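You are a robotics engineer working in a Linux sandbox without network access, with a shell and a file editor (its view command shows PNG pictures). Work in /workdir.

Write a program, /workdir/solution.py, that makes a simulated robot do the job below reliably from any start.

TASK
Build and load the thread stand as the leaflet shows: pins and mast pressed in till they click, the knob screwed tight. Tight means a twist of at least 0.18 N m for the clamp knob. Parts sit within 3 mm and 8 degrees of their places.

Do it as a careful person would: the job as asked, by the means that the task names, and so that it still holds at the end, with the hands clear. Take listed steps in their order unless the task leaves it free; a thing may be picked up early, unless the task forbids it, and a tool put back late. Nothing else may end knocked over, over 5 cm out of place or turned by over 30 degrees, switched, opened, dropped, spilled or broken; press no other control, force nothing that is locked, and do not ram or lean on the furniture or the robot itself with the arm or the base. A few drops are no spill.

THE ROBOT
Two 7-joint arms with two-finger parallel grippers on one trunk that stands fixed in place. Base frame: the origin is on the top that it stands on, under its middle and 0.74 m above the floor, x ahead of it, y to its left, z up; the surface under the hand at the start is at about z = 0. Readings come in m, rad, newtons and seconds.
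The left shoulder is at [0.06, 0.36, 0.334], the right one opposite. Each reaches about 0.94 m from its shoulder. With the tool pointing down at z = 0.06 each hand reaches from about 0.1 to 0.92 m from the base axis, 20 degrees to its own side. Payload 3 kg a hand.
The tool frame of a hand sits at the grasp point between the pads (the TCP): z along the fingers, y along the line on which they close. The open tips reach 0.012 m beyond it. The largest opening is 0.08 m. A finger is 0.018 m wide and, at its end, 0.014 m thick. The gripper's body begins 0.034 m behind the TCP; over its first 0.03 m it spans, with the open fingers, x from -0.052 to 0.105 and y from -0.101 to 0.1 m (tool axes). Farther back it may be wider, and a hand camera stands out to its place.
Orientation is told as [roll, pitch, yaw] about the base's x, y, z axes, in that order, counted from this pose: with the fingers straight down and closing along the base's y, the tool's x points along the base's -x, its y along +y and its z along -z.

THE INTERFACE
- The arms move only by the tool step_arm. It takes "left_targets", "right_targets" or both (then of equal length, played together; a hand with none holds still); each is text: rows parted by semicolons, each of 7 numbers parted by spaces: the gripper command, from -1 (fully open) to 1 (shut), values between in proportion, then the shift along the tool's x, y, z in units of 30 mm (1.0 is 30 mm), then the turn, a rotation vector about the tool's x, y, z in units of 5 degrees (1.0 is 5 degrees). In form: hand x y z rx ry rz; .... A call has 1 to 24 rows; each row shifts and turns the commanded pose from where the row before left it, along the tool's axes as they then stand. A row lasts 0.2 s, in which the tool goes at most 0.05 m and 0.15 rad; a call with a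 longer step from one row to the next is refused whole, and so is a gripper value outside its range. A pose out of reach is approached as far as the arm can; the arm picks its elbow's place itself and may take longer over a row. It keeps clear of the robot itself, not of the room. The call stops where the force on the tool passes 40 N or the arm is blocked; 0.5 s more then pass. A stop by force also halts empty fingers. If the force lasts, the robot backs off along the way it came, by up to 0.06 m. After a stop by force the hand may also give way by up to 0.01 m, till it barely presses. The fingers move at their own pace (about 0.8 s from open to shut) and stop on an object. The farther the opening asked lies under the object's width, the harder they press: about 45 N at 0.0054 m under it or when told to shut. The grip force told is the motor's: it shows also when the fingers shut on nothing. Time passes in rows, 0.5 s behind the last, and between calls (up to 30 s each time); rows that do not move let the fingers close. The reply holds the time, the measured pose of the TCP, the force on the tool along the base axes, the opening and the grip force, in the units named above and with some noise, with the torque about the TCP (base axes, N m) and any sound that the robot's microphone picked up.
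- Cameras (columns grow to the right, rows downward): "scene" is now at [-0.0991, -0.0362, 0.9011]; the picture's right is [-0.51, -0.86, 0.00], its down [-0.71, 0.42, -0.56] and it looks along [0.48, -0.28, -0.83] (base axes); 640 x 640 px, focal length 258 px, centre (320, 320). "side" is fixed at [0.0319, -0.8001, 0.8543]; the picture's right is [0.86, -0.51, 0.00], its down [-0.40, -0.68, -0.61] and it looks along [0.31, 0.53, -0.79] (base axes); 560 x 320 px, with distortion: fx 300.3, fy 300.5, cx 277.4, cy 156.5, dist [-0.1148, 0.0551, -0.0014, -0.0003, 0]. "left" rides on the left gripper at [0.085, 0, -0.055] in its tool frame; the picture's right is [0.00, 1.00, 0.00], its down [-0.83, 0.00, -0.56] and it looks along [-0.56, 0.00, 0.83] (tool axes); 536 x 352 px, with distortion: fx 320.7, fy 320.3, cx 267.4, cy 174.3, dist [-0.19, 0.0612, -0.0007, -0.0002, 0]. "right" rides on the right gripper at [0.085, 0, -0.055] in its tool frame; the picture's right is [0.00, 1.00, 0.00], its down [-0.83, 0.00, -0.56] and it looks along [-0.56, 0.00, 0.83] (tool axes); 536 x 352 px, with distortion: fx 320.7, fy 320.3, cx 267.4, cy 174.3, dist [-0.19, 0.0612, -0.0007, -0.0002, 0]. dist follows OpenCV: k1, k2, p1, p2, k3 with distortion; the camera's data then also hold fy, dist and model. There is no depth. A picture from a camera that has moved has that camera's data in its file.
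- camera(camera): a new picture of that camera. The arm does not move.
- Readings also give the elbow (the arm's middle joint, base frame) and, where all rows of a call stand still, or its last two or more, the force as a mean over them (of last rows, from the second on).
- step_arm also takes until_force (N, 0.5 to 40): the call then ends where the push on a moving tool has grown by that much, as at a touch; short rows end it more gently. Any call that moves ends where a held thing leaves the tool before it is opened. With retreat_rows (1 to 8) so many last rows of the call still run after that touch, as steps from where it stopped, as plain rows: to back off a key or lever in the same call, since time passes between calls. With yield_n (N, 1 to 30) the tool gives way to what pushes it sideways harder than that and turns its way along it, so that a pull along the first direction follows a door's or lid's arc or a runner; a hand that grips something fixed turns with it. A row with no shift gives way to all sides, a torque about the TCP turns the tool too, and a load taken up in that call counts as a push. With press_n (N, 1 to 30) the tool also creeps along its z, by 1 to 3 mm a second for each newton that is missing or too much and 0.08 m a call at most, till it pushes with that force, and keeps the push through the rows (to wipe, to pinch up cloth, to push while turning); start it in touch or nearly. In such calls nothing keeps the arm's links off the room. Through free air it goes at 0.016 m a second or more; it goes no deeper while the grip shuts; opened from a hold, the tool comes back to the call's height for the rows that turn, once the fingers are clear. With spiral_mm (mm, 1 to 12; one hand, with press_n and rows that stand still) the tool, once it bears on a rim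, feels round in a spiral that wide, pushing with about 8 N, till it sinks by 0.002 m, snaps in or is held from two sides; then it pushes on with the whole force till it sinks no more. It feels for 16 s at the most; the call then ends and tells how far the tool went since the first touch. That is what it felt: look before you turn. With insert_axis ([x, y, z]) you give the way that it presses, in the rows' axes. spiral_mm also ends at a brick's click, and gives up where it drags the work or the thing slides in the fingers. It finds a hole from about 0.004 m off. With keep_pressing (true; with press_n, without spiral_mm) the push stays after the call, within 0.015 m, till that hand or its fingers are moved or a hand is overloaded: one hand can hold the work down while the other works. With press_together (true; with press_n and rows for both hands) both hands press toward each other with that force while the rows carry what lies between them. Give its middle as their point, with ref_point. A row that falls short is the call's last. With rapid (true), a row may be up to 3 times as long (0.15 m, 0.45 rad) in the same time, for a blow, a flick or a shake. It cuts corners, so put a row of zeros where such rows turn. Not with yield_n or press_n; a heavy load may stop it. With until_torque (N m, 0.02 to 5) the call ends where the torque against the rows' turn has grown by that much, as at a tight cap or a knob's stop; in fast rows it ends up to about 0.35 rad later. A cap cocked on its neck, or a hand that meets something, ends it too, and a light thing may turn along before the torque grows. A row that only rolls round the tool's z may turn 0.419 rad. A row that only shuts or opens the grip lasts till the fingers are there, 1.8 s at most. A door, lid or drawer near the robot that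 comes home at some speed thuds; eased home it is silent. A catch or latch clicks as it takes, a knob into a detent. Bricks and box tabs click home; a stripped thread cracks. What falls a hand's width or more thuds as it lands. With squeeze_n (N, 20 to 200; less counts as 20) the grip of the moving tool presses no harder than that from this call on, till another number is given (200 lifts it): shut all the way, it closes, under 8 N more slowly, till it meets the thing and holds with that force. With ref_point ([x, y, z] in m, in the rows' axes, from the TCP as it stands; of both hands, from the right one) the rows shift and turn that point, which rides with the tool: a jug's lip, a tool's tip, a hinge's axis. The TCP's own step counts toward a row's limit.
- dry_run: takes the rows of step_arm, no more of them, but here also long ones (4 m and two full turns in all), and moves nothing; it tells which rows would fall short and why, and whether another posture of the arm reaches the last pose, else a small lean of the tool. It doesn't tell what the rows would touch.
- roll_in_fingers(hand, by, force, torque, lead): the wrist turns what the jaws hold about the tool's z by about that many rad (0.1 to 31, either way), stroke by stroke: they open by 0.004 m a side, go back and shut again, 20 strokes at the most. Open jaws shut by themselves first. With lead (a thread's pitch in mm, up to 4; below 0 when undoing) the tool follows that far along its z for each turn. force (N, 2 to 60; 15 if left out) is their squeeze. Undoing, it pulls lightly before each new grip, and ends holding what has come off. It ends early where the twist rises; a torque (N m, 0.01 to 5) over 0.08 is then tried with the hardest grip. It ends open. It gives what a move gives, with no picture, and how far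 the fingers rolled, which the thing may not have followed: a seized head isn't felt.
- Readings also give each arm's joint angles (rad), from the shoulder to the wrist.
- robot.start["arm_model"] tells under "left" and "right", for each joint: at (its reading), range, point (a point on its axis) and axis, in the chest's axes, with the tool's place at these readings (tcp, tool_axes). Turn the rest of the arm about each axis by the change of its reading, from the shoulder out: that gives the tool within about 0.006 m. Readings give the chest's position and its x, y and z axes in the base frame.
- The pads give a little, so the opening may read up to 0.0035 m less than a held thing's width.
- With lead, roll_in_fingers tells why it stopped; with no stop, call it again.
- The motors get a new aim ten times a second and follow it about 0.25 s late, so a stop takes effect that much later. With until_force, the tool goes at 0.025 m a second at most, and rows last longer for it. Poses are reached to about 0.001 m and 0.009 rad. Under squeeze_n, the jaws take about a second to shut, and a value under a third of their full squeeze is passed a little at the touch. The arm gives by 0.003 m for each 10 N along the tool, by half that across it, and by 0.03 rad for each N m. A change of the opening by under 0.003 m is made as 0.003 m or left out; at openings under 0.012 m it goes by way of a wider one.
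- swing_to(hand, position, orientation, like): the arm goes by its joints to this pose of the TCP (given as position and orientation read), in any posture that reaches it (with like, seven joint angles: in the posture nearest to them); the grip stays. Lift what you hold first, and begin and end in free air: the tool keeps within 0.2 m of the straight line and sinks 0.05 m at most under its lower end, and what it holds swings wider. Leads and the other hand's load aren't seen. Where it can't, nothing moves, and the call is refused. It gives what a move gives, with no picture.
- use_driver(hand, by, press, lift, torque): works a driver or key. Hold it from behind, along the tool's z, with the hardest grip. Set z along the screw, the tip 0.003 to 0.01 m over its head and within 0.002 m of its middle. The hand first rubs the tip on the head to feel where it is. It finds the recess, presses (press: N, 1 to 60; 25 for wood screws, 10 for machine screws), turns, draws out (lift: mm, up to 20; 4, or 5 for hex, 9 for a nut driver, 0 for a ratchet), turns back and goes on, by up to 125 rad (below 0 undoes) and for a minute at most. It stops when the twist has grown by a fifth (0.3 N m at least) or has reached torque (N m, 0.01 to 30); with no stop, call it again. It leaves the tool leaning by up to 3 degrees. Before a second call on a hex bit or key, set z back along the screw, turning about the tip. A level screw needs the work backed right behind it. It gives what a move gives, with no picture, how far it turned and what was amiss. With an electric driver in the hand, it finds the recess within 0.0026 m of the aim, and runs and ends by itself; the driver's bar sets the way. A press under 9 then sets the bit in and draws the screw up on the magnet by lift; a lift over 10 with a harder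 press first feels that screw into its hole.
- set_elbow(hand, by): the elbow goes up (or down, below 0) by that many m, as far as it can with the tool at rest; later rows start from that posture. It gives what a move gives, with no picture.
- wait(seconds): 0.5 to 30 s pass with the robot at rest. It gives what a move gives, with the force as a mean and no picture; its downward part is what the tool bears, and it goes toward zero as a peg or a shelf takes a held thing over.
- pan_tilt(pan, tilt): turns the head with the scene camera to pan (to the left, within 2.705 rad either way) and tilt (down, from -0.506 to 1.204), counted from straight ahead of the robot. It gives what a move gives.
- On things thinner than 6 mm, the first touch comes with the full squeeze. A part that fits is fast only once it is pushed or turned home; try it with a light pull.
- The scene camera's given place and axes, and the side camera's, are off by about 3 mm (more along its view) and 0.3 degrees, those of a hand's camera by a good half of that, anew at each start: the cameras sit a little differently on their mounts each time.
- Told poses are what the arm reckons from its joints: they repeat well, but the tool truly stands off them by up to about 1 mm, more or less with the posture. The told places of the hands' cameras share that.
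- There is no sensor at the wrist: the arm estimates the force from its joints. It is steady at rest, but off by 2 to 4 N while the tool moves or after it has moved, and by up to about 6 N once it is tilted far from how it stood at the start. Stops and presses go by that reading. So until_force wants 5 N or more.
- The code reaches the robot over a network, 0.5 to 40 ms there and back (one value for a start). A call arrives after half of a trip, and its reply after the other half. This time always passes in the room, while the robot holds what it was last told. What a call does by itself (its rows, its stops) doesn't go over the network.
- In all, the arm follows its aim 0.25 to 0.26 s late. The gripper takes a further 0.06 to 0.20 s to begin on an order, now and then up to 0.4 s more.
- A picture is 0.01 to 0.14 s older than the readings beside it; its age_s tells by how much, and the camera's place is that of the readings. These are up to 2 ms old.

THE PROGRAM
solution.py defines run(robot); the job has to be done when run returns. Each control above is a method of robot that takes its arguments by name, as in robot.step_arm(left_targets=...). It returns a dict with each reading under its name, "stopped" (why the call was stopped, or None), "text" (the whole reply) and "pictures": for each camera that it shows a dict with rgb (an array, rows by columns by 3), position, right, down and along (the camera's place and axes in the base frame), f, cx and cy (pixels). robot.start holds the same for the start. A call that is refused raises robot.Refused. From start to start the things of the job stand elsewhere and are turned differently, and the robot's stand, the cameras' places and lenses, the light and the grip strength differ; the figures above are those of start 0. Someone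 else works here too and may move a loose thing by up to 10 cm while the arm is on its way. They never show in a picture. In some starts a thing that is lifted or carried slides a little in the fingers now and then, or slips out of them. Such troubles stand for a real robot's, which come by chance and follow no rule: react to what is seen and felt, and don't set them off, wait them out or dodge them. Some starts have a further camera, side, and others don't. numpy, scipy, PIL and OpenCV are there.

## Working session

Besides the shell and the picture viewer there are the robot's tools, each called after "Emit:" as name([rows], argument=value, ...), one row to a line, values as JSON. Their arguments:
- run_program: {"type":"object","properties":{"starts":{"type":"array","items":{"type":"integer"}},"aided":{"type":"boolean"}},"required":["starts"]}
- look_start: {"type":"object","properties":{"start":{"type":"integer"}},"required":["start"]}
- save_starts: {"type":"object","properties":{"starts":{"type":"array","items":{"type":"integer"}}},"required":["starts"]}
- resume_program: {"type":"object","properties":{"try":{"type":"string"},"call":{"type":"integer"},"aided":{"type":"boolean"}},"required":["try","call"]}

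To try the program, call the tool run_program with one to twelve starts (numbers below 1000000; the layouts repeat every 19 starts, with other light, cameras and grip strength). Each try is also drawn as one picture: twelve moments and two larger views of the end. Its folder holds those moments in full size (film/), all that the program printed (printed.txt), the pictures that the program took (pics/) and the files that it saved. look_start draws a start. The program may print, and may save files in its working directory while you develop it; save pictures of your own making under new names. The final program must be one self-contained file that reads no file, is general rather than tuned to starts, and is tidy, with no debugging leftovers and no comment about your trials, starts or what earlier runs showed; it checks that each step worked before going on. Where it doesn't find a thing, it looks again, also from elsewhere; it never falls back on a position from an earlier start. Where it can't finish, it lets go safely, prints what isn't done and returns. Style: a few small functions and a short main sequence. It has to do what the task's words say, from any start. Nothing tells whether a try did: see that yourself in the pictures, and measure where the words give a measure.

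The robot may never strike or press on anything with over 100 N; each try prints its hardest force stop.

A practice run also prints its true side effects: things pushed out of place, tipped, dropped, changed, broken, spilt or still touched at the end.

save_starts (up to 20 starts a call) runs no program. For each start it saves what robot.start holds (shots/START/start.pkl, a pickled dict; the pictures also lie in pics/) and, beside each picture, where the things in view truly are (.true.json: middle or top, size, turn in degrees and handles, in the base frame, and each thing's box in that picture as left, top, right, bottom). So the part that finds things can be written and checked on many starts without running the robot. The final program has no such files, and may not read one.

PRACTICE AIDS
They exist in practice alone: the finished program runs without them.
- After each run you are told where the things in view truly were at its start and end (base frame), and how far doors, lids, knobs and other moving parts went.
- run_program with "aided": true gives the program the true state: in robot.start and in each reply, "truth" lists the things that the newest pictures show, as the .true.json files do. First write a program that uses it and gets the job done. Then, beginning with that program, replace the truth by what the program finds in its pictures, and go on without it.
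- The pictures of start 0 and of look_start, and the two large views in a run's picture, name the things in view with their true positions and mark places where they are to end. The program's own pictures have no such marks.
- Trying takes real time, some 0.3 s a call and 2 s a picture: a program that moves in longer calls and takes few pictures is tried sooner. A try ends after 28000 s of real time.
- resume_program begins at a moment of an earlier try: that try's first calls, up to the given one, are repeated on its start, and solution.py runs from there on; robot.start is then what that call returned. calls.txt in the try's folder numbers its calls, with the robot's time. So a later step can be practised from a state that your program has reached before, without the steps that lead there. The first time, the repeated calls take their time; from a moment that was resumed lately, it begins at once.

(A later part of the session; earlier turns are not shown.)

Emit:
run_program(starts=[127], aided=true)

```text
start 127: the program ran to its end; ended at 68 s after 1386 calls; force stops 0; side effects: none; picture: runs/015_start127/film.png
truly, at the start (base frame, m): thread stand base middle [0.214, 0.084, 0.019], turned -21.0 degrees; cone holder middle [0.235, 0.286, 0.019], turned -90.0 degrees; red thread cone middle [0.325, 0.374, 0.052], turned -90.0 degrees; cone holder middle [0.325, 0.286, 0.019], turned -90.0 degrees; cream thread cone middle [0.415, 0.374, 0.052], turned -90.0 degrees; cone holder middle [0.42, 0.116, 0.015], turned -158.0 degrees; blue thread cone middle [0.238, 0.393, 0.052], turned -48.0 degrees; thread guide middle [0.231, -0.229, 0.017], turned -11.0 degrees; spool pin middle [0.239, -0.141, 0.05], turned -93.0 degrees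; spool pin middle [0.299, -0.145, 0.05], turned -93.0 degrees; spool pin middle [0.359, -0.148, 0.05], turned -93.0 degrees; guide mast middle [0.429, -0.152, 0.115], turned -93.0 degrees; clamp knob middle [0.433, -0.242, 0.013], turned -93.0 degrees; thread stand leaflet middle [0.595, 0.065, 0.133], turned -90.0 degrees; yellow t-shirt middle [0.509, 0.59, 0.002], its own corners (two of the hem, then the upper outer ends) [[0.326, 0.725, 0.002], [0.327, 0.456, 0.005], [0.596, 0.381, 0.003], [0.596, 0.799, 0.003]], the middle of its top edge [0.67, 0.59, 0.002], 100% lying open; cone tray middle [0.325, 0.33, 0.006], turned -90.0 degrees
truly, at the end (base frame, m): thread stand base middle [0.214, 0.084, 0.019], turned -21.0 degrees; cone holder middle [0.235, 0.286, 0.019], turned -90.0 degrees; red thread cone middle [0.325, 0.374, 0.052], turned -90.0 degrees; cone holder middle [0.325, 0.286, 0.019], turned -90.0 degrees; cream thread cone middle [0.415, 0.374, 0.052], turned -90.0 degrees; cone holder middle [0.42, 0.116, 0.015], turned -158.0 degrees; blue thread cone middle [0.238, 0.393, 0.052], turned -48.0 degrees; thread guide middle [0.231, -0.229, 0.017], turned -11.0 degrees; spool pin middle [0.239, -0.141, 0.05], turned -93.0 degrees; spool pin middle [0.299, -0.145, 0.05], turned -93.0 degrees; spool pin middle [0.359, -0.148, 0.05], turned -93.0 degrees; guide mast middle [0.429, -0.152, 0.115], turned -93.0 degrees; clamp knob middle [0.433, -0.242, 0.013], turned -93.0 degrees; thread stand leaflet middle [0.595, 0.065, 0.133], turned -90.0 degrees; pin tray middle [0.331, -0.192, 0.013], turned -93.0 degrees
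1370
```

```bash
cd /workdir; ls; ls dev; wc -l dev/*.py; cat dev/build.sh
```

```text
__pycache__
all_truth.txt
dev
dev_013
pics
runs
shots
solution.py
start0
v
a_geo.py
aided1.py
b_arm.py
base.py
build.sh
c_shape.py
calls.py
d_plan.py
dims.py
e1.py
e_see.py
f_world.py
g_task.py
kv.py
layouts.pkl
layouts.py
m1.py
mont.py
off.py
probe1.py
t1.py
t2.py
t3.py
t4.py
t5.py
t6.py
t7.py
t_plan.py
t_sur.py
vis.py
vt.py
z_log.py
  106 dev/a_geo.py
  148 dev/aided1.py
  176 dev/b_arm.py
   93 dev/base.py
  101 dev/c_shape.py
    7 dev/calls.py
  120 dev/d_plan.py
   31 dev/dims.py
   37 dev/e1.py
  168 dev/e_see.py
  196 dev/f_world.py
  216 dev/g_task.py
   14 dev/kv.py
   22 dev/layouts.py
    7 dev/m1.py
   13 dev/mont.py
   50 dev/off.py
   23 dev/probe1.py
    7 dev/t1.py
   11 dev/t2.py
    7 dev/t3.py
   14 dev/t4.py
   22 dev/t5.py
   22 dev/t6.py
    9 dev/t7.py
   26 dev/t_plan.py
   20 dev/t_sur.py
   42 dev/vis.py
   63 dev/vt.py
   35 dev/z_log.py
 1806 total
cd /workdir/dev && cat a_geo.py c_shape.py e_see.py b_arm.py f_world.py d_plan.py g_task.py z_log.py > ../solution.py && python3 -m py_compile ../solution.py && wc -l ../solution.py
```

```bash
cd /workdir; cat dev/a_geo.py dev/c_shape.py
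```

```text
from collections import namedtuple
from contextlib import suppress
from functools import partial

import cv2
import numpy as np
from scipy.spatial.distance import cdist
from scipy.spatial.transform import Rotation

UP = np.array([0.0, 0.0, 1.0])
DOWN = np.diag([-1.0, 1.0, -1.0])


class Retry(Exception):
    """A step went wrong in a way that a fresh look and another go may cure."""


def unit(v):
    return v / np.maximum(np.linalg.norm(v, axis=-1, keepdims=True), 1e-12)


def turn(vector):
    return Rotation.from_rotvec(vector).as_matrix()


def spin(angle):
    return turn([0, 0, angle])


def wrap(angle):
    return (angle + np.pi) % (2 * np.pi) - np.pi


def pose(p=(0, 0, 0), R=np.eye(3)):
    T = np.eye(4)
    T[:3, :3], T[:3, 3] = R, p
    return T


def inv(T):
    return np.linalg.inv(T)


def apply(T, points):
    return np.asarray(points) @ T[:3, :3].T + T[:3, 3]


def raised(T, by):
    return pose(T[:3, 3] + by * UP, T[:3, :3])


def heading(T):
    return np.arctan2(T[1, 0], T[0, 0])


def gap(A, B):
    """Distance and angle between two poses."""
    return (np.linalg.norm(A[:3, 3] - B[:3, 3]),
            Rotation.from_matrix(A[:3, :3].T @ B[:3, :3]).magnitude())


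def aim(yaw, lean=0.0):
    """Tool axes: fingers down, leaning toward the camera's side by `lean`, turned by `yaw`."""
    return spin(yaw) @ turn([0, lean, 0]) @ DOWN


def beads(a, b, radius, pitch=0.01):
    """A row of balls (x, y, z, radius) from a to b."""
    n = int(np.ceil(np.linalg.norm(np.subtract(b, a)) / pitch)) + 1
    return np.c_[np.linspace(a, b, n), np.linspace(*np.broadcast_to(radius, 2), n)]


def bead_ring(radius, z, size):
    a = np.arange(16) * np.pi / 8
    return np.c_[radius * np.cos(a), radius * np.sin(a), np.full(16, z), np.full(16, size)]


def bead_frame(hx, hy, z, size):
    c = [(hx, hy, z), (-hx, hy, z), (-hx, -hy, z), (hx, -hy, z)]
    return np.vstack([beads(c[i - 1], c[i], size, 2 * size) for i in range(4)])


def moved(T, balls):
    return np.c_[apply(T, balls[:, :3]), balls[:, 3]]


PITCH, PIN_Y, MAST_Y = 0.085, -0.0198, 0.0435
BOSSES = [(x, PIN_Y) for x in (-PITCH, 0, PITCH)]
SLEEVES, SOCKET = [(x, 0.045) for x in (-0.095, -0.035, 0.025)], (0.095, 0.045)
RESTS = [(x, -0.06) for x in (-0.095, 0.025)]
BALLS = {
    'pin': beads((0, 0, 0.005), (0, 0, 0.087), 0.0055, 0.006),
    'holder': np.vstack([bead_ring(0.024, 0.002, 0.004), bead_ring(0.009, 0.024, 0.006), [[0, 0, 0.014, 0.015]]]),
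    'cone': np.vstack([beads((0, 0, 0.027), (0, 0, 0.074), (0.027, 0.022)), bead_ring(0.02, 0.008, 0.008),
                       bead_ring(0.010, 0.092, 0.004)]),
    'mast': np.vstack([beads((0, 0, 0.009), (0, 0, 0.2), 0.009), beads((0, 0, 0.2), (0, 0, 0.219), 0.004)]),
    'guide': np.vstack([beads((-0.09, y, 0.006), (0.09, y, 0.006), 0.006) for y in (-0.005, 0.005)]
                       + [beads((x, -0.012, 0.006), (x, -0.064, 0.006), (0.002, 0.006)) for x in (-PITCH, 0, PITCH)]),
    'knob': bead_ring(0.007, 0.009, 0.009),
    'tray': bead_frame(0.1375, 0.0928, 0.009, 0.003),
    'rack': np.vstack([[[*SOCKET, 0.014, 0.015]], [[*at, 0.006, 0.012] for at in SLEEVES]]
                      + [beads((x, y - 0.012, 0.01), (x, y + 0.012, 0.01), 0.003, 0.005) for x, y in RESTS]),
    'base': np.vstack([bead_frame(0.128, 0.06, 0.006, 0.006), [[0, MAST_Y, 0.024, 0.018]],
                       [[x, PIN_Y, 0.012, 0.014] for x in (-PITCH, 0, PITCH)]]),
    'leaflet': np.vstack([beads((0.015, y, 0), (0.208, y, 0.262), 0.016, 0.025) for y in np.linspace(-0.2, 0.2, 17)]),
}


# ---------------------------------------------------------------- shapes of the things

def loop(hx, hy, z, at=(0, 0), corner=0.0):
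    """A level rectangle with rounded corners."""
    k = 8 if corner else 1
    a = (np.arange(4 * k) + 0.5) * np.pi / 2 / k
    rim = np.c_[np.cos(a), np.sin(a)]
    xy = np.sign(rim) * [hx - corner, hy - corner] + corner * rim / np.cos(np.pi / 4 / k) + at
    return np.c_[xy, np.full(4 * k, z)]


def ring(r, z, at=(0, 0)):
    return loop(r, r, z, at, r)


def lathe(*profile, at=(0, 0)):
    return [ring(r, z, at) for r, z in profile]


def drum(r, z0, z1, at=(0, 0)):
    return lathe((r, z0), (r, z1), at=at)


def block(hx, hy, z0, z1, at=(0, 0), corner=0.0):
    return [loop(hx, hy, z, at, corner) for z in (z0, z1)]


class Shape:
    """Convex solids, each a stack of loops, and lines drawn on them; kept as points along their edges."""

    def __init__(self, solids, lines=(), spots=(), pitch=0.003):
        self.planes, self.spots, edges = [], np.reshape(spots, (-1, 3)), []
        for loops in map(np.array, solids):
            sides = unit(np.cross(np.roll(loops, -1, 1)[:-1] - loops[:-1], loops[1:] - loops[:-1]))
            faces = np.concatenate([0 * sides[:1] - UP, sides, 0 * sides[:1] + UP])
            anchors = np.concatenate([loops[:1], loops])
            self.planes.append(np.unique(np.dstack([faces, (faces * anchors).sum(2)]).reshape(-1, 4).round(9), axis=0))
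            for k, i in np.ndindex(loops.shape[:2]):
                edges.append((loops[k, i - 1], loops[k, i], faces[k, i - 1], faces[k + 1, i - 1], False))
                if k:
                    edges.append((loops[k - 1, i], loops[k, i], faces[k, i - 1], faces[k, i], False))
        for line in lines:
            face = UP if line[0, 2] > 0 else -UP
            edges += [(line[i - 1], line[i], face, face, True) for i in range(len(line))]
        rows = []
        for a, b, one, other, drawn in edges:
            length = np.linalg.norm(b - a)
            n = max(1, round(length / pitch))
            rows += [[*(a + (b - a) * (i + 0.5) / n), *(b - a) / length, *one, *other, drawn or one @ other < 0.4, length / n]
                     for i in range(n)]
        rows = np.array(rows)
        self.points, self.along, self.one, self.other = np.split(rows[:, :12], 4, axis=1)
        self.sharp, self.length = rows[:, 12] > 0, rows[:, 13]
        self.middle = (self.points.min(0) + self.points.max(0)) / 2
        self.radius = np.linalg.norm(self.points - self.middle, axis=1).max()

    def hides(self, points, eye):
        """Which of the points the solids hide from the eye, all in the shape's own frame."""
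        hidden = np.zeros(len(points), bool)
        near = np.linalg.norm(np.cross(unit(points - eye), self.middle - eye), axis=1) < self.radius
        for planes in self.planes if near.any() else ():
            start = points[near] @ planes[:, :3].T - planes[:, 3] + 0.0002
            slope = (eye - points[near]) @ planes[:, :3].T + 1e-12
            enter = np.where(slope < 0, -start / slope, 0).max(1)
            leave = np.where(slope > 0, -start / slope, 1).min(1)
            hidden[near] |= np.maximum(enter, 0) < np.minimum(leave, 1)
        return hidden

    def outline(self, eye):
        """Indices of the edge points that show from the eye."""
        sight = eye - self.points
        one, other = (sight * self.one).sum(1) > 0, (sight * self.other).sum(1) > 0
        drawn = np.flatnonzero((one != other) | (one & other & self.sharp))
        return drawn[~self.hides(self.points[drawn], eye)]


SHAPES = {
    'base': Shape([block(0.1344, 0.0662, 0.002, 0.0113, corner=0.031), block(0.0133, 0.0103, 0.0113, 0.0377, (0, MAST_Y))]
                  + [drum(0.0117, 0.0113, 0.0235, at) for at in BOSSES],
                  [loop(0.0082, 0.0052, 0.0377, (0, MAST_Y))] + [ring(0.0052, 0.0235, at) for at in BOSSES],
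                  [(x, y, 0.012) for x in (-0.11, -0.045, 0.045, 0.11) for y in (-0.04, 0.04)]),
    'tray': Shape([block(0.139, 0.0943, 0.001, 0.004, corner=0.01)], [loop(0.139, 0.0943, 0.011, corner=0.01)],
                  [(x, y, 0.004) for x in (-0.12, -0.06, 0, 0.06, 0.12) for y in (-0.07, 0, 0.07)], 0.006),
    'rack': Shape([block(0.0085, 0.0116, 0.004, 0.0264, SOCKET)] + [drum(0.0105, 0.004, 0.0156, at) for at in SLEEVES]
                  + [block(0.003, 0.014, 0.004, 0.013, at) for at in RESTS]),
    'pin': Shape([drum(0.0049, 0, 0.091)]),
    'holder': Shape([drum(0.0278, 0, 0.0046), lathe((0.0147, 0.0046), (0.013, 0.03))],
                    [ring(0.0054, 0.03), ring(0.0054, 0)], ring(0.021, 0.005)[::4]),
    'cone': Shape([lathe((0.0245, 0), (0.0277, 0.011), (0.021, 0.0813), (0.018, 0.0865), (0.0133, 0.0885)),
                   drum(0.0133, 0.0885, 0.096)], [ring(0.011, 0.096)], ring(0.0225, 0.07)[::4]),
    'mast': Shape([block(0.0078, 0.0047, 0, 0.2), block(0.005, 0.0035, 0.2, 0.211), drum(0.003, 0.211, 0.222)]),
    'guide': Shape([block(0.095, 0.0111, 0, 0.0115)],
                   [loop(0.0054, 0.0039, 0.0115)] + [ring(0.0074, 0.006, (x, -0.0635))[::2] for x in (-PITCH, 0, PITCH)]
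                   + [loop(0.0009, 0.022, 0.006, (x, -0.034)) for x in (-PITCH, 0, PITCH)],
                   [(x, 0, 0.012) for x in (-0.08, -0.06, -0.04, -0.02, 0.02, 0.04, 0.06, 0.08)]),
    'knob': Shape([drum(0.0143, 0.003, 0.0165)], spots=ring(0.009, 0.017)[::4]),
    'leaflet': Shape([[loop(0.001, 0.21, 0), loop(0.001, 0.21, 0.265, (0.193, 0))]], pitch=0.01,
                     spots=[(0.005, y, 0.01) for y in np.linspace(-0.19, 0.19, 9)]),
}
```

```bash
cd /workdir; cat dev/e_see.py dev/b_arm.py
```

```text
# ---------------------------------------------------------------- seeing

def sample(image, uv):
    uv = np.asarray(uv, np.float32)
    return cv2.remap(image, uv[..., 0], uv[..., 1], cv2.INTER_LINEAR)


def nudge(values):
    return pose(values[:3], turn(values[3:]))


class View:
    """A picture of a hand's camera, with its gradients and the part of it that the fingers leave free."""

    def __init__(self, picture, arm):
        self.picture, self.arm = picture, arm
        self.told = pose(picture['position'], np.column_stack([picture[k] for k in ('right', 'down', 'along')]))
        self.image = cv2.GaussianBlur(picture['rgb'].astype(np.float32), (0, 0), 0.7)
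        self.dx, self.dy = (cv2.Sobel(self.image, -1, *d, scale=1 / 8) for d in ((1, 0), (0, 1)))
        self.free = np.zeros(self.image.shape[:2], np.float32)
        self.free[3:-3, 3:-3] = 1
        corners = np.array([(x, y, z) for x in (-1, 1) for y in (-1, 1) for z in (-1, 1)])
        for middle, half in list(zip(*hand_boxes(arm.width)))[-4:]:
            uv = self.project(apply(inv(self.told) @ arm.pose, middle + corners * (half + 0.002)))
            cv2.fillConvexPoly(self.free, cv2.convexHull(uv.round().astype(np.int32)), 0)
        xx, xy, yy = (cv2.GaussianBlur((a * b).mean(2), (0, 0), 0.6)
                      for a, b in ((self.dx, self.dx), (self.dx, self.dy), (self.dy, self.dy)))
        faint = 0.5 + 0.025 * cv2.GaussianBlur(self.image.mean(2), (0, 0), 2)
        self.grain = np.dstack([xx - yy, 2 * xy]) * (self.free / (xx + yy + faint ** 2))[..., None]
        self.haze = 1.5 * cv2.GaussianBlur(self.grain, (0, 0), 2.5)
        red, green, blue = np.log(cv2.GaussianBlur(self.image, (0, 0), 1) + 2).transpose(2, 0, 1)
        self.tint = np.dstack([red - green, blue - green, green - np.median(green)])

    @property
    def pose(self):
        return self.told @ self.arm.mount

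    def project(self, points):
        """Pixels of points given in the camera's frame."""
        k1, k2, p1, p2, k3 = self.picture['dist']
        depth = np.maximum(points[..., 2], 0.005)
        x, y = points[..., 0] / depth, points[..., 1] / depth
        r = x * x + y * y
        gain = 1 + r * (k1 + r * (k2 + r * k3)) + 2 * p1 * y + 2 * p2 * x
        return np.stack([self.picture['f'] * (x * gain + p2 * r) + self.picture['cx'],
                         self.picture['fy'] * (y * gain + p1 * r) + self.picture['cy']], -1)

    def faces(self, point, margin):
        x, y, depth = apply(inv(self.pose), point)
        return abs(x) < depth + margin and abs(y) < 0.65 * depth + margin

    def edges(self, shape, T, others=()):
        """The shape's edge points that show at pose T, their normals in the picture and their lengths in pixels."""
        eye, M = self.pose[:3, 3], inv(self.pose) @ T
        i = shape.outline(apply(inv(T), eye))
        for other, where in others:
            i = i[~other.hides(apply(inv(where) @ T, shape.points[i]), apply(inv(where), eye))]
        along = (self.project(apply(M, shape.points[i] + 1e-4 * shape.along[i])) - self.project(apply(M, shape.points[i]))) / 1e-4
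        return shape.points[i], unit(along)[:, ::-1] * [1, -1], np.linalg.norm(along, axis=1) * shape.length[i]

    def agreement(self, uv, normals, hazy=False):
        """1 where a clear edge runs across the normals, 0 on plain ground, -1 where one runs along them."""
        doubled = np.c_[normals[:, 0] ** 2 - normals[:, 1] ** 2, 2 * normals[:, 0] * normals[:, 1]]
        return (sample(self.haze if hazy else self.grain, uv) * doubled[:, None]).sum(2)

    def nearest_edge(self, uv, normals, reach):
        """How far along each normal the likeliest edge lies, and how well it agrees."""
        steps = np.arange(-2.5 * reach - 0.5, 2.5 * reach + 0.6, 0.5)
        at = uv[:, None] + steps[:, None] * normals[:, None]
        slope = np.linalg.norm(sample(self.dx, at) * normals[:, None, :1] + sample(self.dy, at) * normals[:, None, 1:], axis=2)
        before, here, after = slope[:, :-2], slope[:, 1:-1], slope[:, 2:]
        merit = ((here > before) & (here >= after)) * self.agreement(at[:, 1:-1], normals).clip(0) * np.exp(-0.5 * (steps[1:-1] / reach) ** 2)
        best = np.arange(len(uv)), merit.argmax(1)
        peak = 0.25 * (before - after)[best] / np.minimum((before - 2 * here + after)[best], -1e-6)
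        return steps[1:-1][best[1]] + peak.clip(-0.5, 0.5), merit[best]


def fit(shape, views, T, slack, others=(), reaches=(4, 3, 2, 1.5, 1, 1), about=None, mount_slack=0.0):
    """Draws the shape's edges onto those in the views.

    `slack` bounds the shift and turn in the frame `about`, `mount_slack` those of the camera on its mount.
    Returns the pose, the share of its edges that was found, and the camera's correction."""
    about = pose(T[:3, 3]) if about is None else about
    scale = np.r_[slack, np.broadcast_to(mount_slack, 6)]
    free = np.flatnonzero(scale)
    x = np.zeros(12)

    def place(x):
        return about @ nudge(x[:6] * scale[:6]) @ inv(about) @ T, nudge(x[6:] * scale[6:])

    def pixels(view, points, x):
        where, mount = place(x)
        return view.project(apply(inv(view.pose @ mount) @ where, points))

    for reach in reaches:
        normal, pull, found, shown = np.eye(len(free)), -x[free], 0.0, 60.0
        for view in views:
            points, normals, lengths = view.edges(shape, place(x)[0], others)
            if len(points):
                uv = pixels(view, points, x)
                offset, merit = view.nearest_edge(uv, normals, reach)
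                lengths = lengths * (sample(view.free, uv[None])[0] > 0.99)
                J = np.column_stack([((pixels(view, points, x + 0.01 * np.eye(12)[k]) - uv) * normals).sum(1) / 0.01 for k in free])
                weighted = J.T * merit * np.minimum(lengths, 3) / 4
                normal, pull = normal + weighted @ J, pull + weighted @ offset
                found, shown = found + lengths @ merit, shown + lengths.sum()
        x[free] += np.linalg.solve(normal, pull)
    return place(x)[0], found / shown, place(x)[1]


TINTS = {  # log of red to green, of blue to green, of brightness to the table's; and how much each varies
    'base': ((-0.15, -0.11, -0.42), (0.08, 0.1, 0.45)), 'leaflet': ((0.04, -0.1, 0.2), (0.08, 0.1, 0.4)),
    'tray': ((0.03, -0.03, -0.2), (0.08, 0.09, 0.5)),
    'holder': ((0.06, -0.06, -1.3), (0.14, 0.14, 0.45)), 'knob': ((0.05, -0.05, -1.0), (0.12, 0.12, 0.4)),
    'guide': ((0.05, -0.1, 0.5), (0.08, 0.11, 0.25)), 'red cone': ((0.8, -0.18, -0.84), (0.3, 0.2, 0.6)),
    'cream cone': ((0.1, -0.21, 0.15), (0.08, 0.11, 0.35)), 'blue cone': ((-0.27, 0.22, -0.54), (0.15, 0.17, 0.6))}


def colour_match(thing, views, R, places):
    """How well, from 0 to 1, the colours in the views fit the thing at each of the places."""
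    if thing.name not in TINTS:
        return np.ones(len(places))
    (usual, spread), total, shown = TINTS[thing.name], 0, 0.5
    for view in views:
        spots = thing.shape.spots[~thing.shape.hides(thing.shape.spots, (view.pose[:3, 3] - places.mean(0)) @ R)]
        if len(spots):
            uv = view.project(apply(inv(view.pose), (spots @ R.T)[:, None] + places))
            free = sample(view.free, uv)
            total += (free * np.exp(-(((sample(view.tint, uv) - usual) / spread) ** 2).sum(2) / 4)).sum(0)
            shown += free.sum(0)
    return total / shown + np.zeros(len(places))


def edge_match(shape, views, R, places, hazy):
    """How well, from -1 to 1, the edges in the views fit the shape at each of the places, which lie close together."""
    total, shown = 0, 0
    for view in views:
        points, normals, lengths = view.edges(shape, pose(places.mean(0), R))
        if len(points):
            some = np.searchsorted(np.cumsum(lengths), (np.arange(64) + 0.5) / 64 * lengths.sum())
            uv = view.project(apply(inv(view.pose), (points[some] @ R.T)[:, None] + places))
            total += view.agreement(uv, normals[some], hazy).sum(0)
            shown += sample(view.free, uv).sum(0)
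    return total / (shown + 32) + np.zeros(len(places))


def candidates(thing, views, rotations, places, count):
    """The likeliest poses of a thing that rests on one of the places, well apart from each other."""
    big, found = thing.shape.radius > 0.08, []
    tiles = np.unique(np.floor(places[:, :2] / (0.16 if big else 0.05)), axis=0, return_inverse=True)[1].ravel()
    for tile in range(tiles.max() + 1):
        here = places[tiles == tile]
        facing = [view for view in views if view.faces(here.mean(0), 0.12)]
        for R in rotations if facing else ():
            at = here - R @ thing.shape.middle * [1, 1, 0] - (thing.shape.points @ R[2]).min() * UP * (R[2, 2] < 0.9)
            colour = colour_match(thing, facing, R, at)
            at, colour = at[colour > 0.3], colour[colour > 0.3]
            if len(at):
                score = edge_match(thing.shape, facing, R, at, big) * colour ** 0.5
                found.append((score.max(), pose(at[score.argmax()], R)))
    best = []
    for _, T in sorted(found, key=lambda f: -f[0]):
        if len(best) < count and all(np.linalg.norm(apply(T - other, thing.shape.middle)) > 0.012 or
                                     big and gap(T, other)[1] > 0.2 for other in best):
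            best.append(T)
    return best


# ---------------------------------------------------------------- arms

HAND = np.array([  # boxes in the tool frame: x from, x to, y from, y to, z from, z to
    [-0.023, 0.023, -0.102, 0.102, -0.060, -0.034], [-0.032, 0.032, -0.104, 0.104, -0.160, -0.055],
    [-0.053, -0.03, -0.020, 0.020, -0.085, -0.045], [0.078, 0.116, -0.018, 0.018, -0.088, -0.048],
    [0.030, 0.085, -0.010, 0.010, -0.105, -0.068], [-0.05, 0.05, -0.05, 0.05, -0.300, -0.105]])
CAMERA_AT, CAMERA_ALONG = np.array([0.085, 0, -0.055]), np.array([-0.5628, 0, 0.8266])
WRIST = 0.21


def hand_boxes(opening):
    """Middles and half sizes of the hand's boxes, the four of the fingers last."""
    h = opening / 2
    fingers = np.array([[-0.009, 0.009, h, h + 0.014, -0.012, 0.012],
                        [-0.011, 0.011, h + 0.003, h + 0.027, -0.036, -0.012]])
    boxes = np.vstack([HAND, fingers, fingers[:, [0, 1, 3, 2, 4, 5]] * [1, 1, -1, -1, 1, 1]])
    return (boxes[:, 1::2] + boxes[:, ::2]) / 2, (boxes[:, 1::2] - boxes[:, ::2]) / 2


def apart(a, b):
    """Least distance between two sets of balls."""
    return (cdist(a[:, :3], b[:, :3]) - a[:, 3:] - b[:, 3]).min(initial=1)


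class Arm:
    def __init__(self, robot, readings, side):
        self.robot, self.readings, self.side = robot, readings, side
        self.sign = 1 if side == 'left' else -1
        model = robot.start['arm_model'][side]
        self.shoulder = np.add(robot.start['chest position'], model['point'][0])
        self.opening, self.command, self.mount, self.heard = 0.08, self.pose, np.eye(4), ''

    def call(self, control, **arguments):
        reply = getattr(self.robot, control)(**arguments)
        self.readings.update(reply)
        self.heard += reply['text']
        log_call(self, control, arguments, reply)  # DEV
        return reply

    @property
    def pose(self):
        angles = self.readings[self.side + '_orientation']
        return pose(self.readings[self.side + '_position'], Rotation.from_euler('xyz', angles).as_matrix() @ DOWN)

    @property
    def width(self):
        return self.readings[self.side + '_gripper_width']

    def polar(self, T):
        """A pose as the arm feels it: the wrist's bearing and radius, height, twist and tilt."""
        wrist = apply(T, [0, 0, -WRIST]) - self.shoulder
        bearing = np.arctan2(wrist[1], wrist[0])
        _, _, z, w = Rotation.from_matrix(T[:3, :3] @ DOWN).as_quat()
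        yaw = 2 * np.arctan2(z, w)
        tilt = Rotation.from_matrix(spin(-yaw) @ T[:3, :3] @ DOWN).as_rotvec()
        twist = wrap(yaw - bearing + self.sign * np.pi / 4)
        return np.array([bearing, np.hypot(*wrist[:2]), T[2, 3], twist, tilt[0], tilt[1]])

    def from_polar(self, v):
        R = spin(v[3] + v[0] - self.sign * np.pi / 4) @ turn([v[4], v[5], 0]) @ DOWN
        xy = self.shoulder[:2] + v[1] * np.array([np.cos(v[0]), np.sin(v[0])]) + WRIST * R[:2, 2]
        return pose([*xy, v[2]], R)

    def strain(self, T):
        """0 for an easy pose, 1 or more for one at the limits of the arm."""
        _, radius, _, twist, tx, ty = self.polar(T)
        wrist = apply(T, [0, 0, -WRIST]) - self.shoulder
        folded = np.hypot(radius - 0.088, max(0, wrist[2] - 0.04))
        return max(0, (0.245 - folded) / 0.052, (0.27 - radius) / 0.05, (np.linalg.norm(wrist) - 0.68) / 0.11,
                   (abs(twist) - 1.9) / 0.85, (np.hypot(tx, ty) - 0.65) / 0.4)

    def forearm(self, T):
        """Balls round the wrist and forearm, the elbow being up."""
        wrist, z = apply(T, [0, 0, -WRIST]), T[:3, 2]
        side = unit(np.cross(UP, wrist - self.shoulder))
        wrist = wrist - 0.088 * unit(np.cross(z, side))
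        span = min(np.linalg.norm(wrist - self.shoulder), 0.71)
        along, out = (span ** 2 - 0.0476) / (2 * span), unit(wrist - self.shoulder)
        elbow = self.shoulder + along * out + np.sqrt(max(0.1067 - along ** 2, 0)) * np.cross(out, side)
        return np.vstack([beads(wrist + s * side, elbow + s * side, 0.07, 0.06) for s in (-0.055, 0.055)])

    def clearance(self, poses, opening, balls, load=None):
        """Least distance from the arm, and from the balls of its load, to the table and the room's balls."""
        middle, half = hand_boxes(opening)
        least, tall = 1.0, balls[(balls[:, 2] > 0.07) & (np.linalg.norm(balls[:, :2] - self.shoulder[:2], axis=1) > 0.01)]
        for T in poses:
            near = balls[np.linalg.norm(balls[:, :3] - apply(T, [0, 0, -0.1]), axis=1) < 0.25]
            local = (near[:, :3] - T[:3, 3]) @ T[:3, :3]
            hand = np.linalg.norm(np.maximum(np.abs(local[:, None] - middle) - half, 0), axis=2) - near[:, 3:]
            lowest = (apply(T, middle)[:, 2] - half @ np.abs(T[2, :3]))[:len(HAND)].min() - 0.005
            least = min(least, hand.min(initial=1), lowest, apart(self.forearm(T), tall),
                        1 if load is None else apart(moved(T, load), balls))
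        return least

    def arc(self, A, B):
        """Poses from A to B round the shoulder, the wrist twisting the way that it can."""
        a, b = self.polar(A), self.polar(B)
        n = int(max(gap(A, B)[0] / 0.06, np.abs(b - a)[3:].max() / 0.25)) + 1
        return [self.from_polar(v) for v in np.linspace(a, b, n + 1)[1:]]

    def rows(self, way, step=0.045, angle=0.14):
        grip = np.clip(1 - self.opening / 0.04, -1, 1)
        rows, A = [], self.command
        for B in way:
            shift, vector = B[:3, 3] - A[:3, 3], Rotation.from_matrix(A[:3, :3].T @ B[:3, :3]).as_rotvec()
            n = int(max(np.linalg.norm(shift) / step, np.linalg.norm(vector) / angle)) + 1
            for i in range(n):
                R = A[:3, :3] @ turn(vector * i / n)
                rows.append(' '.join('%.5f' % v for v in (grip, *shift @ R / n / 0.03, *np.degrees(vector) / n / 5)))
            A = B
        return rows

    def reaches(self, *legs):
        way = [T for leg in legs for T in leg[::-(len(leg) // 10 + 1)][::-1]]
        try:
            reply = self.robot.dry_run(**{self.side + '_targets': ';'.join(self.rows(way, 2.0, 3.2))})
        except self.robot.Refused as e:
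            note('refused', e)  # DEV
            return False
        note('dry', self.side, reply['text'][:150]) if 'short' in reply['text'] else 0  # DEV
        return 'short' not in reply['text']

    def follow(self, way, step=0.045, **options):
        """Moves through the poses; returns the last reply, which tells of any stop."""
        rows = self.rows(way, step)
        for i in range(0, len(rows), 24):
            reply = self.call('step_arm', **{self.side + '_targets': ';'.join(rows[i:i + 24])}, **options)
            if reply['stopped']:
                break
        astray = gap(self.pose, way[-1])[0] > 0.006
        self.command = self.pose if reply['stopped'] or astray or 'press_n' in options else way[-1]
        if 'left the tool' in (reply['stopped'] or ''):
            raise Retry('it slipped out of the fingers')
        return reply

    def move(self, way, step=0.045):
        reply = self.follow(way, step)
        distance, angle = gap(self.pose, way[-1])
        if reply['stopped'] or distance > 0.02 or angle > 0.1:
            raise Retry('the %s arm did not get there (%s)' % (self.side, reply['stopped'] or 'out of reach'))

    def settle(self, T, step=0.02):
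        """Goes straight to a near pose and takes out what error remains."""
        self.move([T], step)
        for _ in range(3):
            if np.all(np.less(gap(self.pose, T), (0.0007, 0.008))):
                return
            self.call('wait', seconds=0.5)
            if not np.all(np.less(gap(self.pose, T), (0.0007, 0.008))):
                self.command = self.pose
                self.move([T], step)

    def grip(self, opening, **options):
        self.opening = opening
        return self.follow([self.command], **options)

    def press(self, force, **options):
        return self.follow([self.command] * 5, press_n=force, insert_axis=list(-self.command[2, :3]), **options)

    def route(self, A, B, balls, opening, load=None):
        """Up, over and down from A to B, no higher than need be; first outward where the way up is barred."""
        def room(*corners):
            return self.clearance([T for a, b in zip(corners, corners[1:]) for T in self.arc(a, b)], opening, balls, load)

        start, end = (min(0.003, self.clearance([T], opening, balls, load) - 0.002) for T in (A, B))
        level, limit = max(A[2, 3], B[2, 3]), max(1, self.strain(A), self.strain(B)) + 0.05
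        for out in (0, 0.05, 0.1):
            foot = self.from_polar(self.polar(A) + [0, out, 0, 0, 0, 0])
            for z in np.r_[level:0.5:0.02, level - 0.03:0.14:-0.03]:
                top, brink = raised(foot, z - A[2, 3]), raised(B, z - B[2, 3])
                if (max(self.strain(top), self.strain(brink)) <= limit and room(top, top, brink) > 0.018
                        and room(A, foot, top) > start and room(brink, B) > end):
                    return [foot] * (out > 0) + [top] * bool(z != A[2, 3]) + self.arc(top, brink) + [B] * bool(z != B[2, 3])
        return None
```

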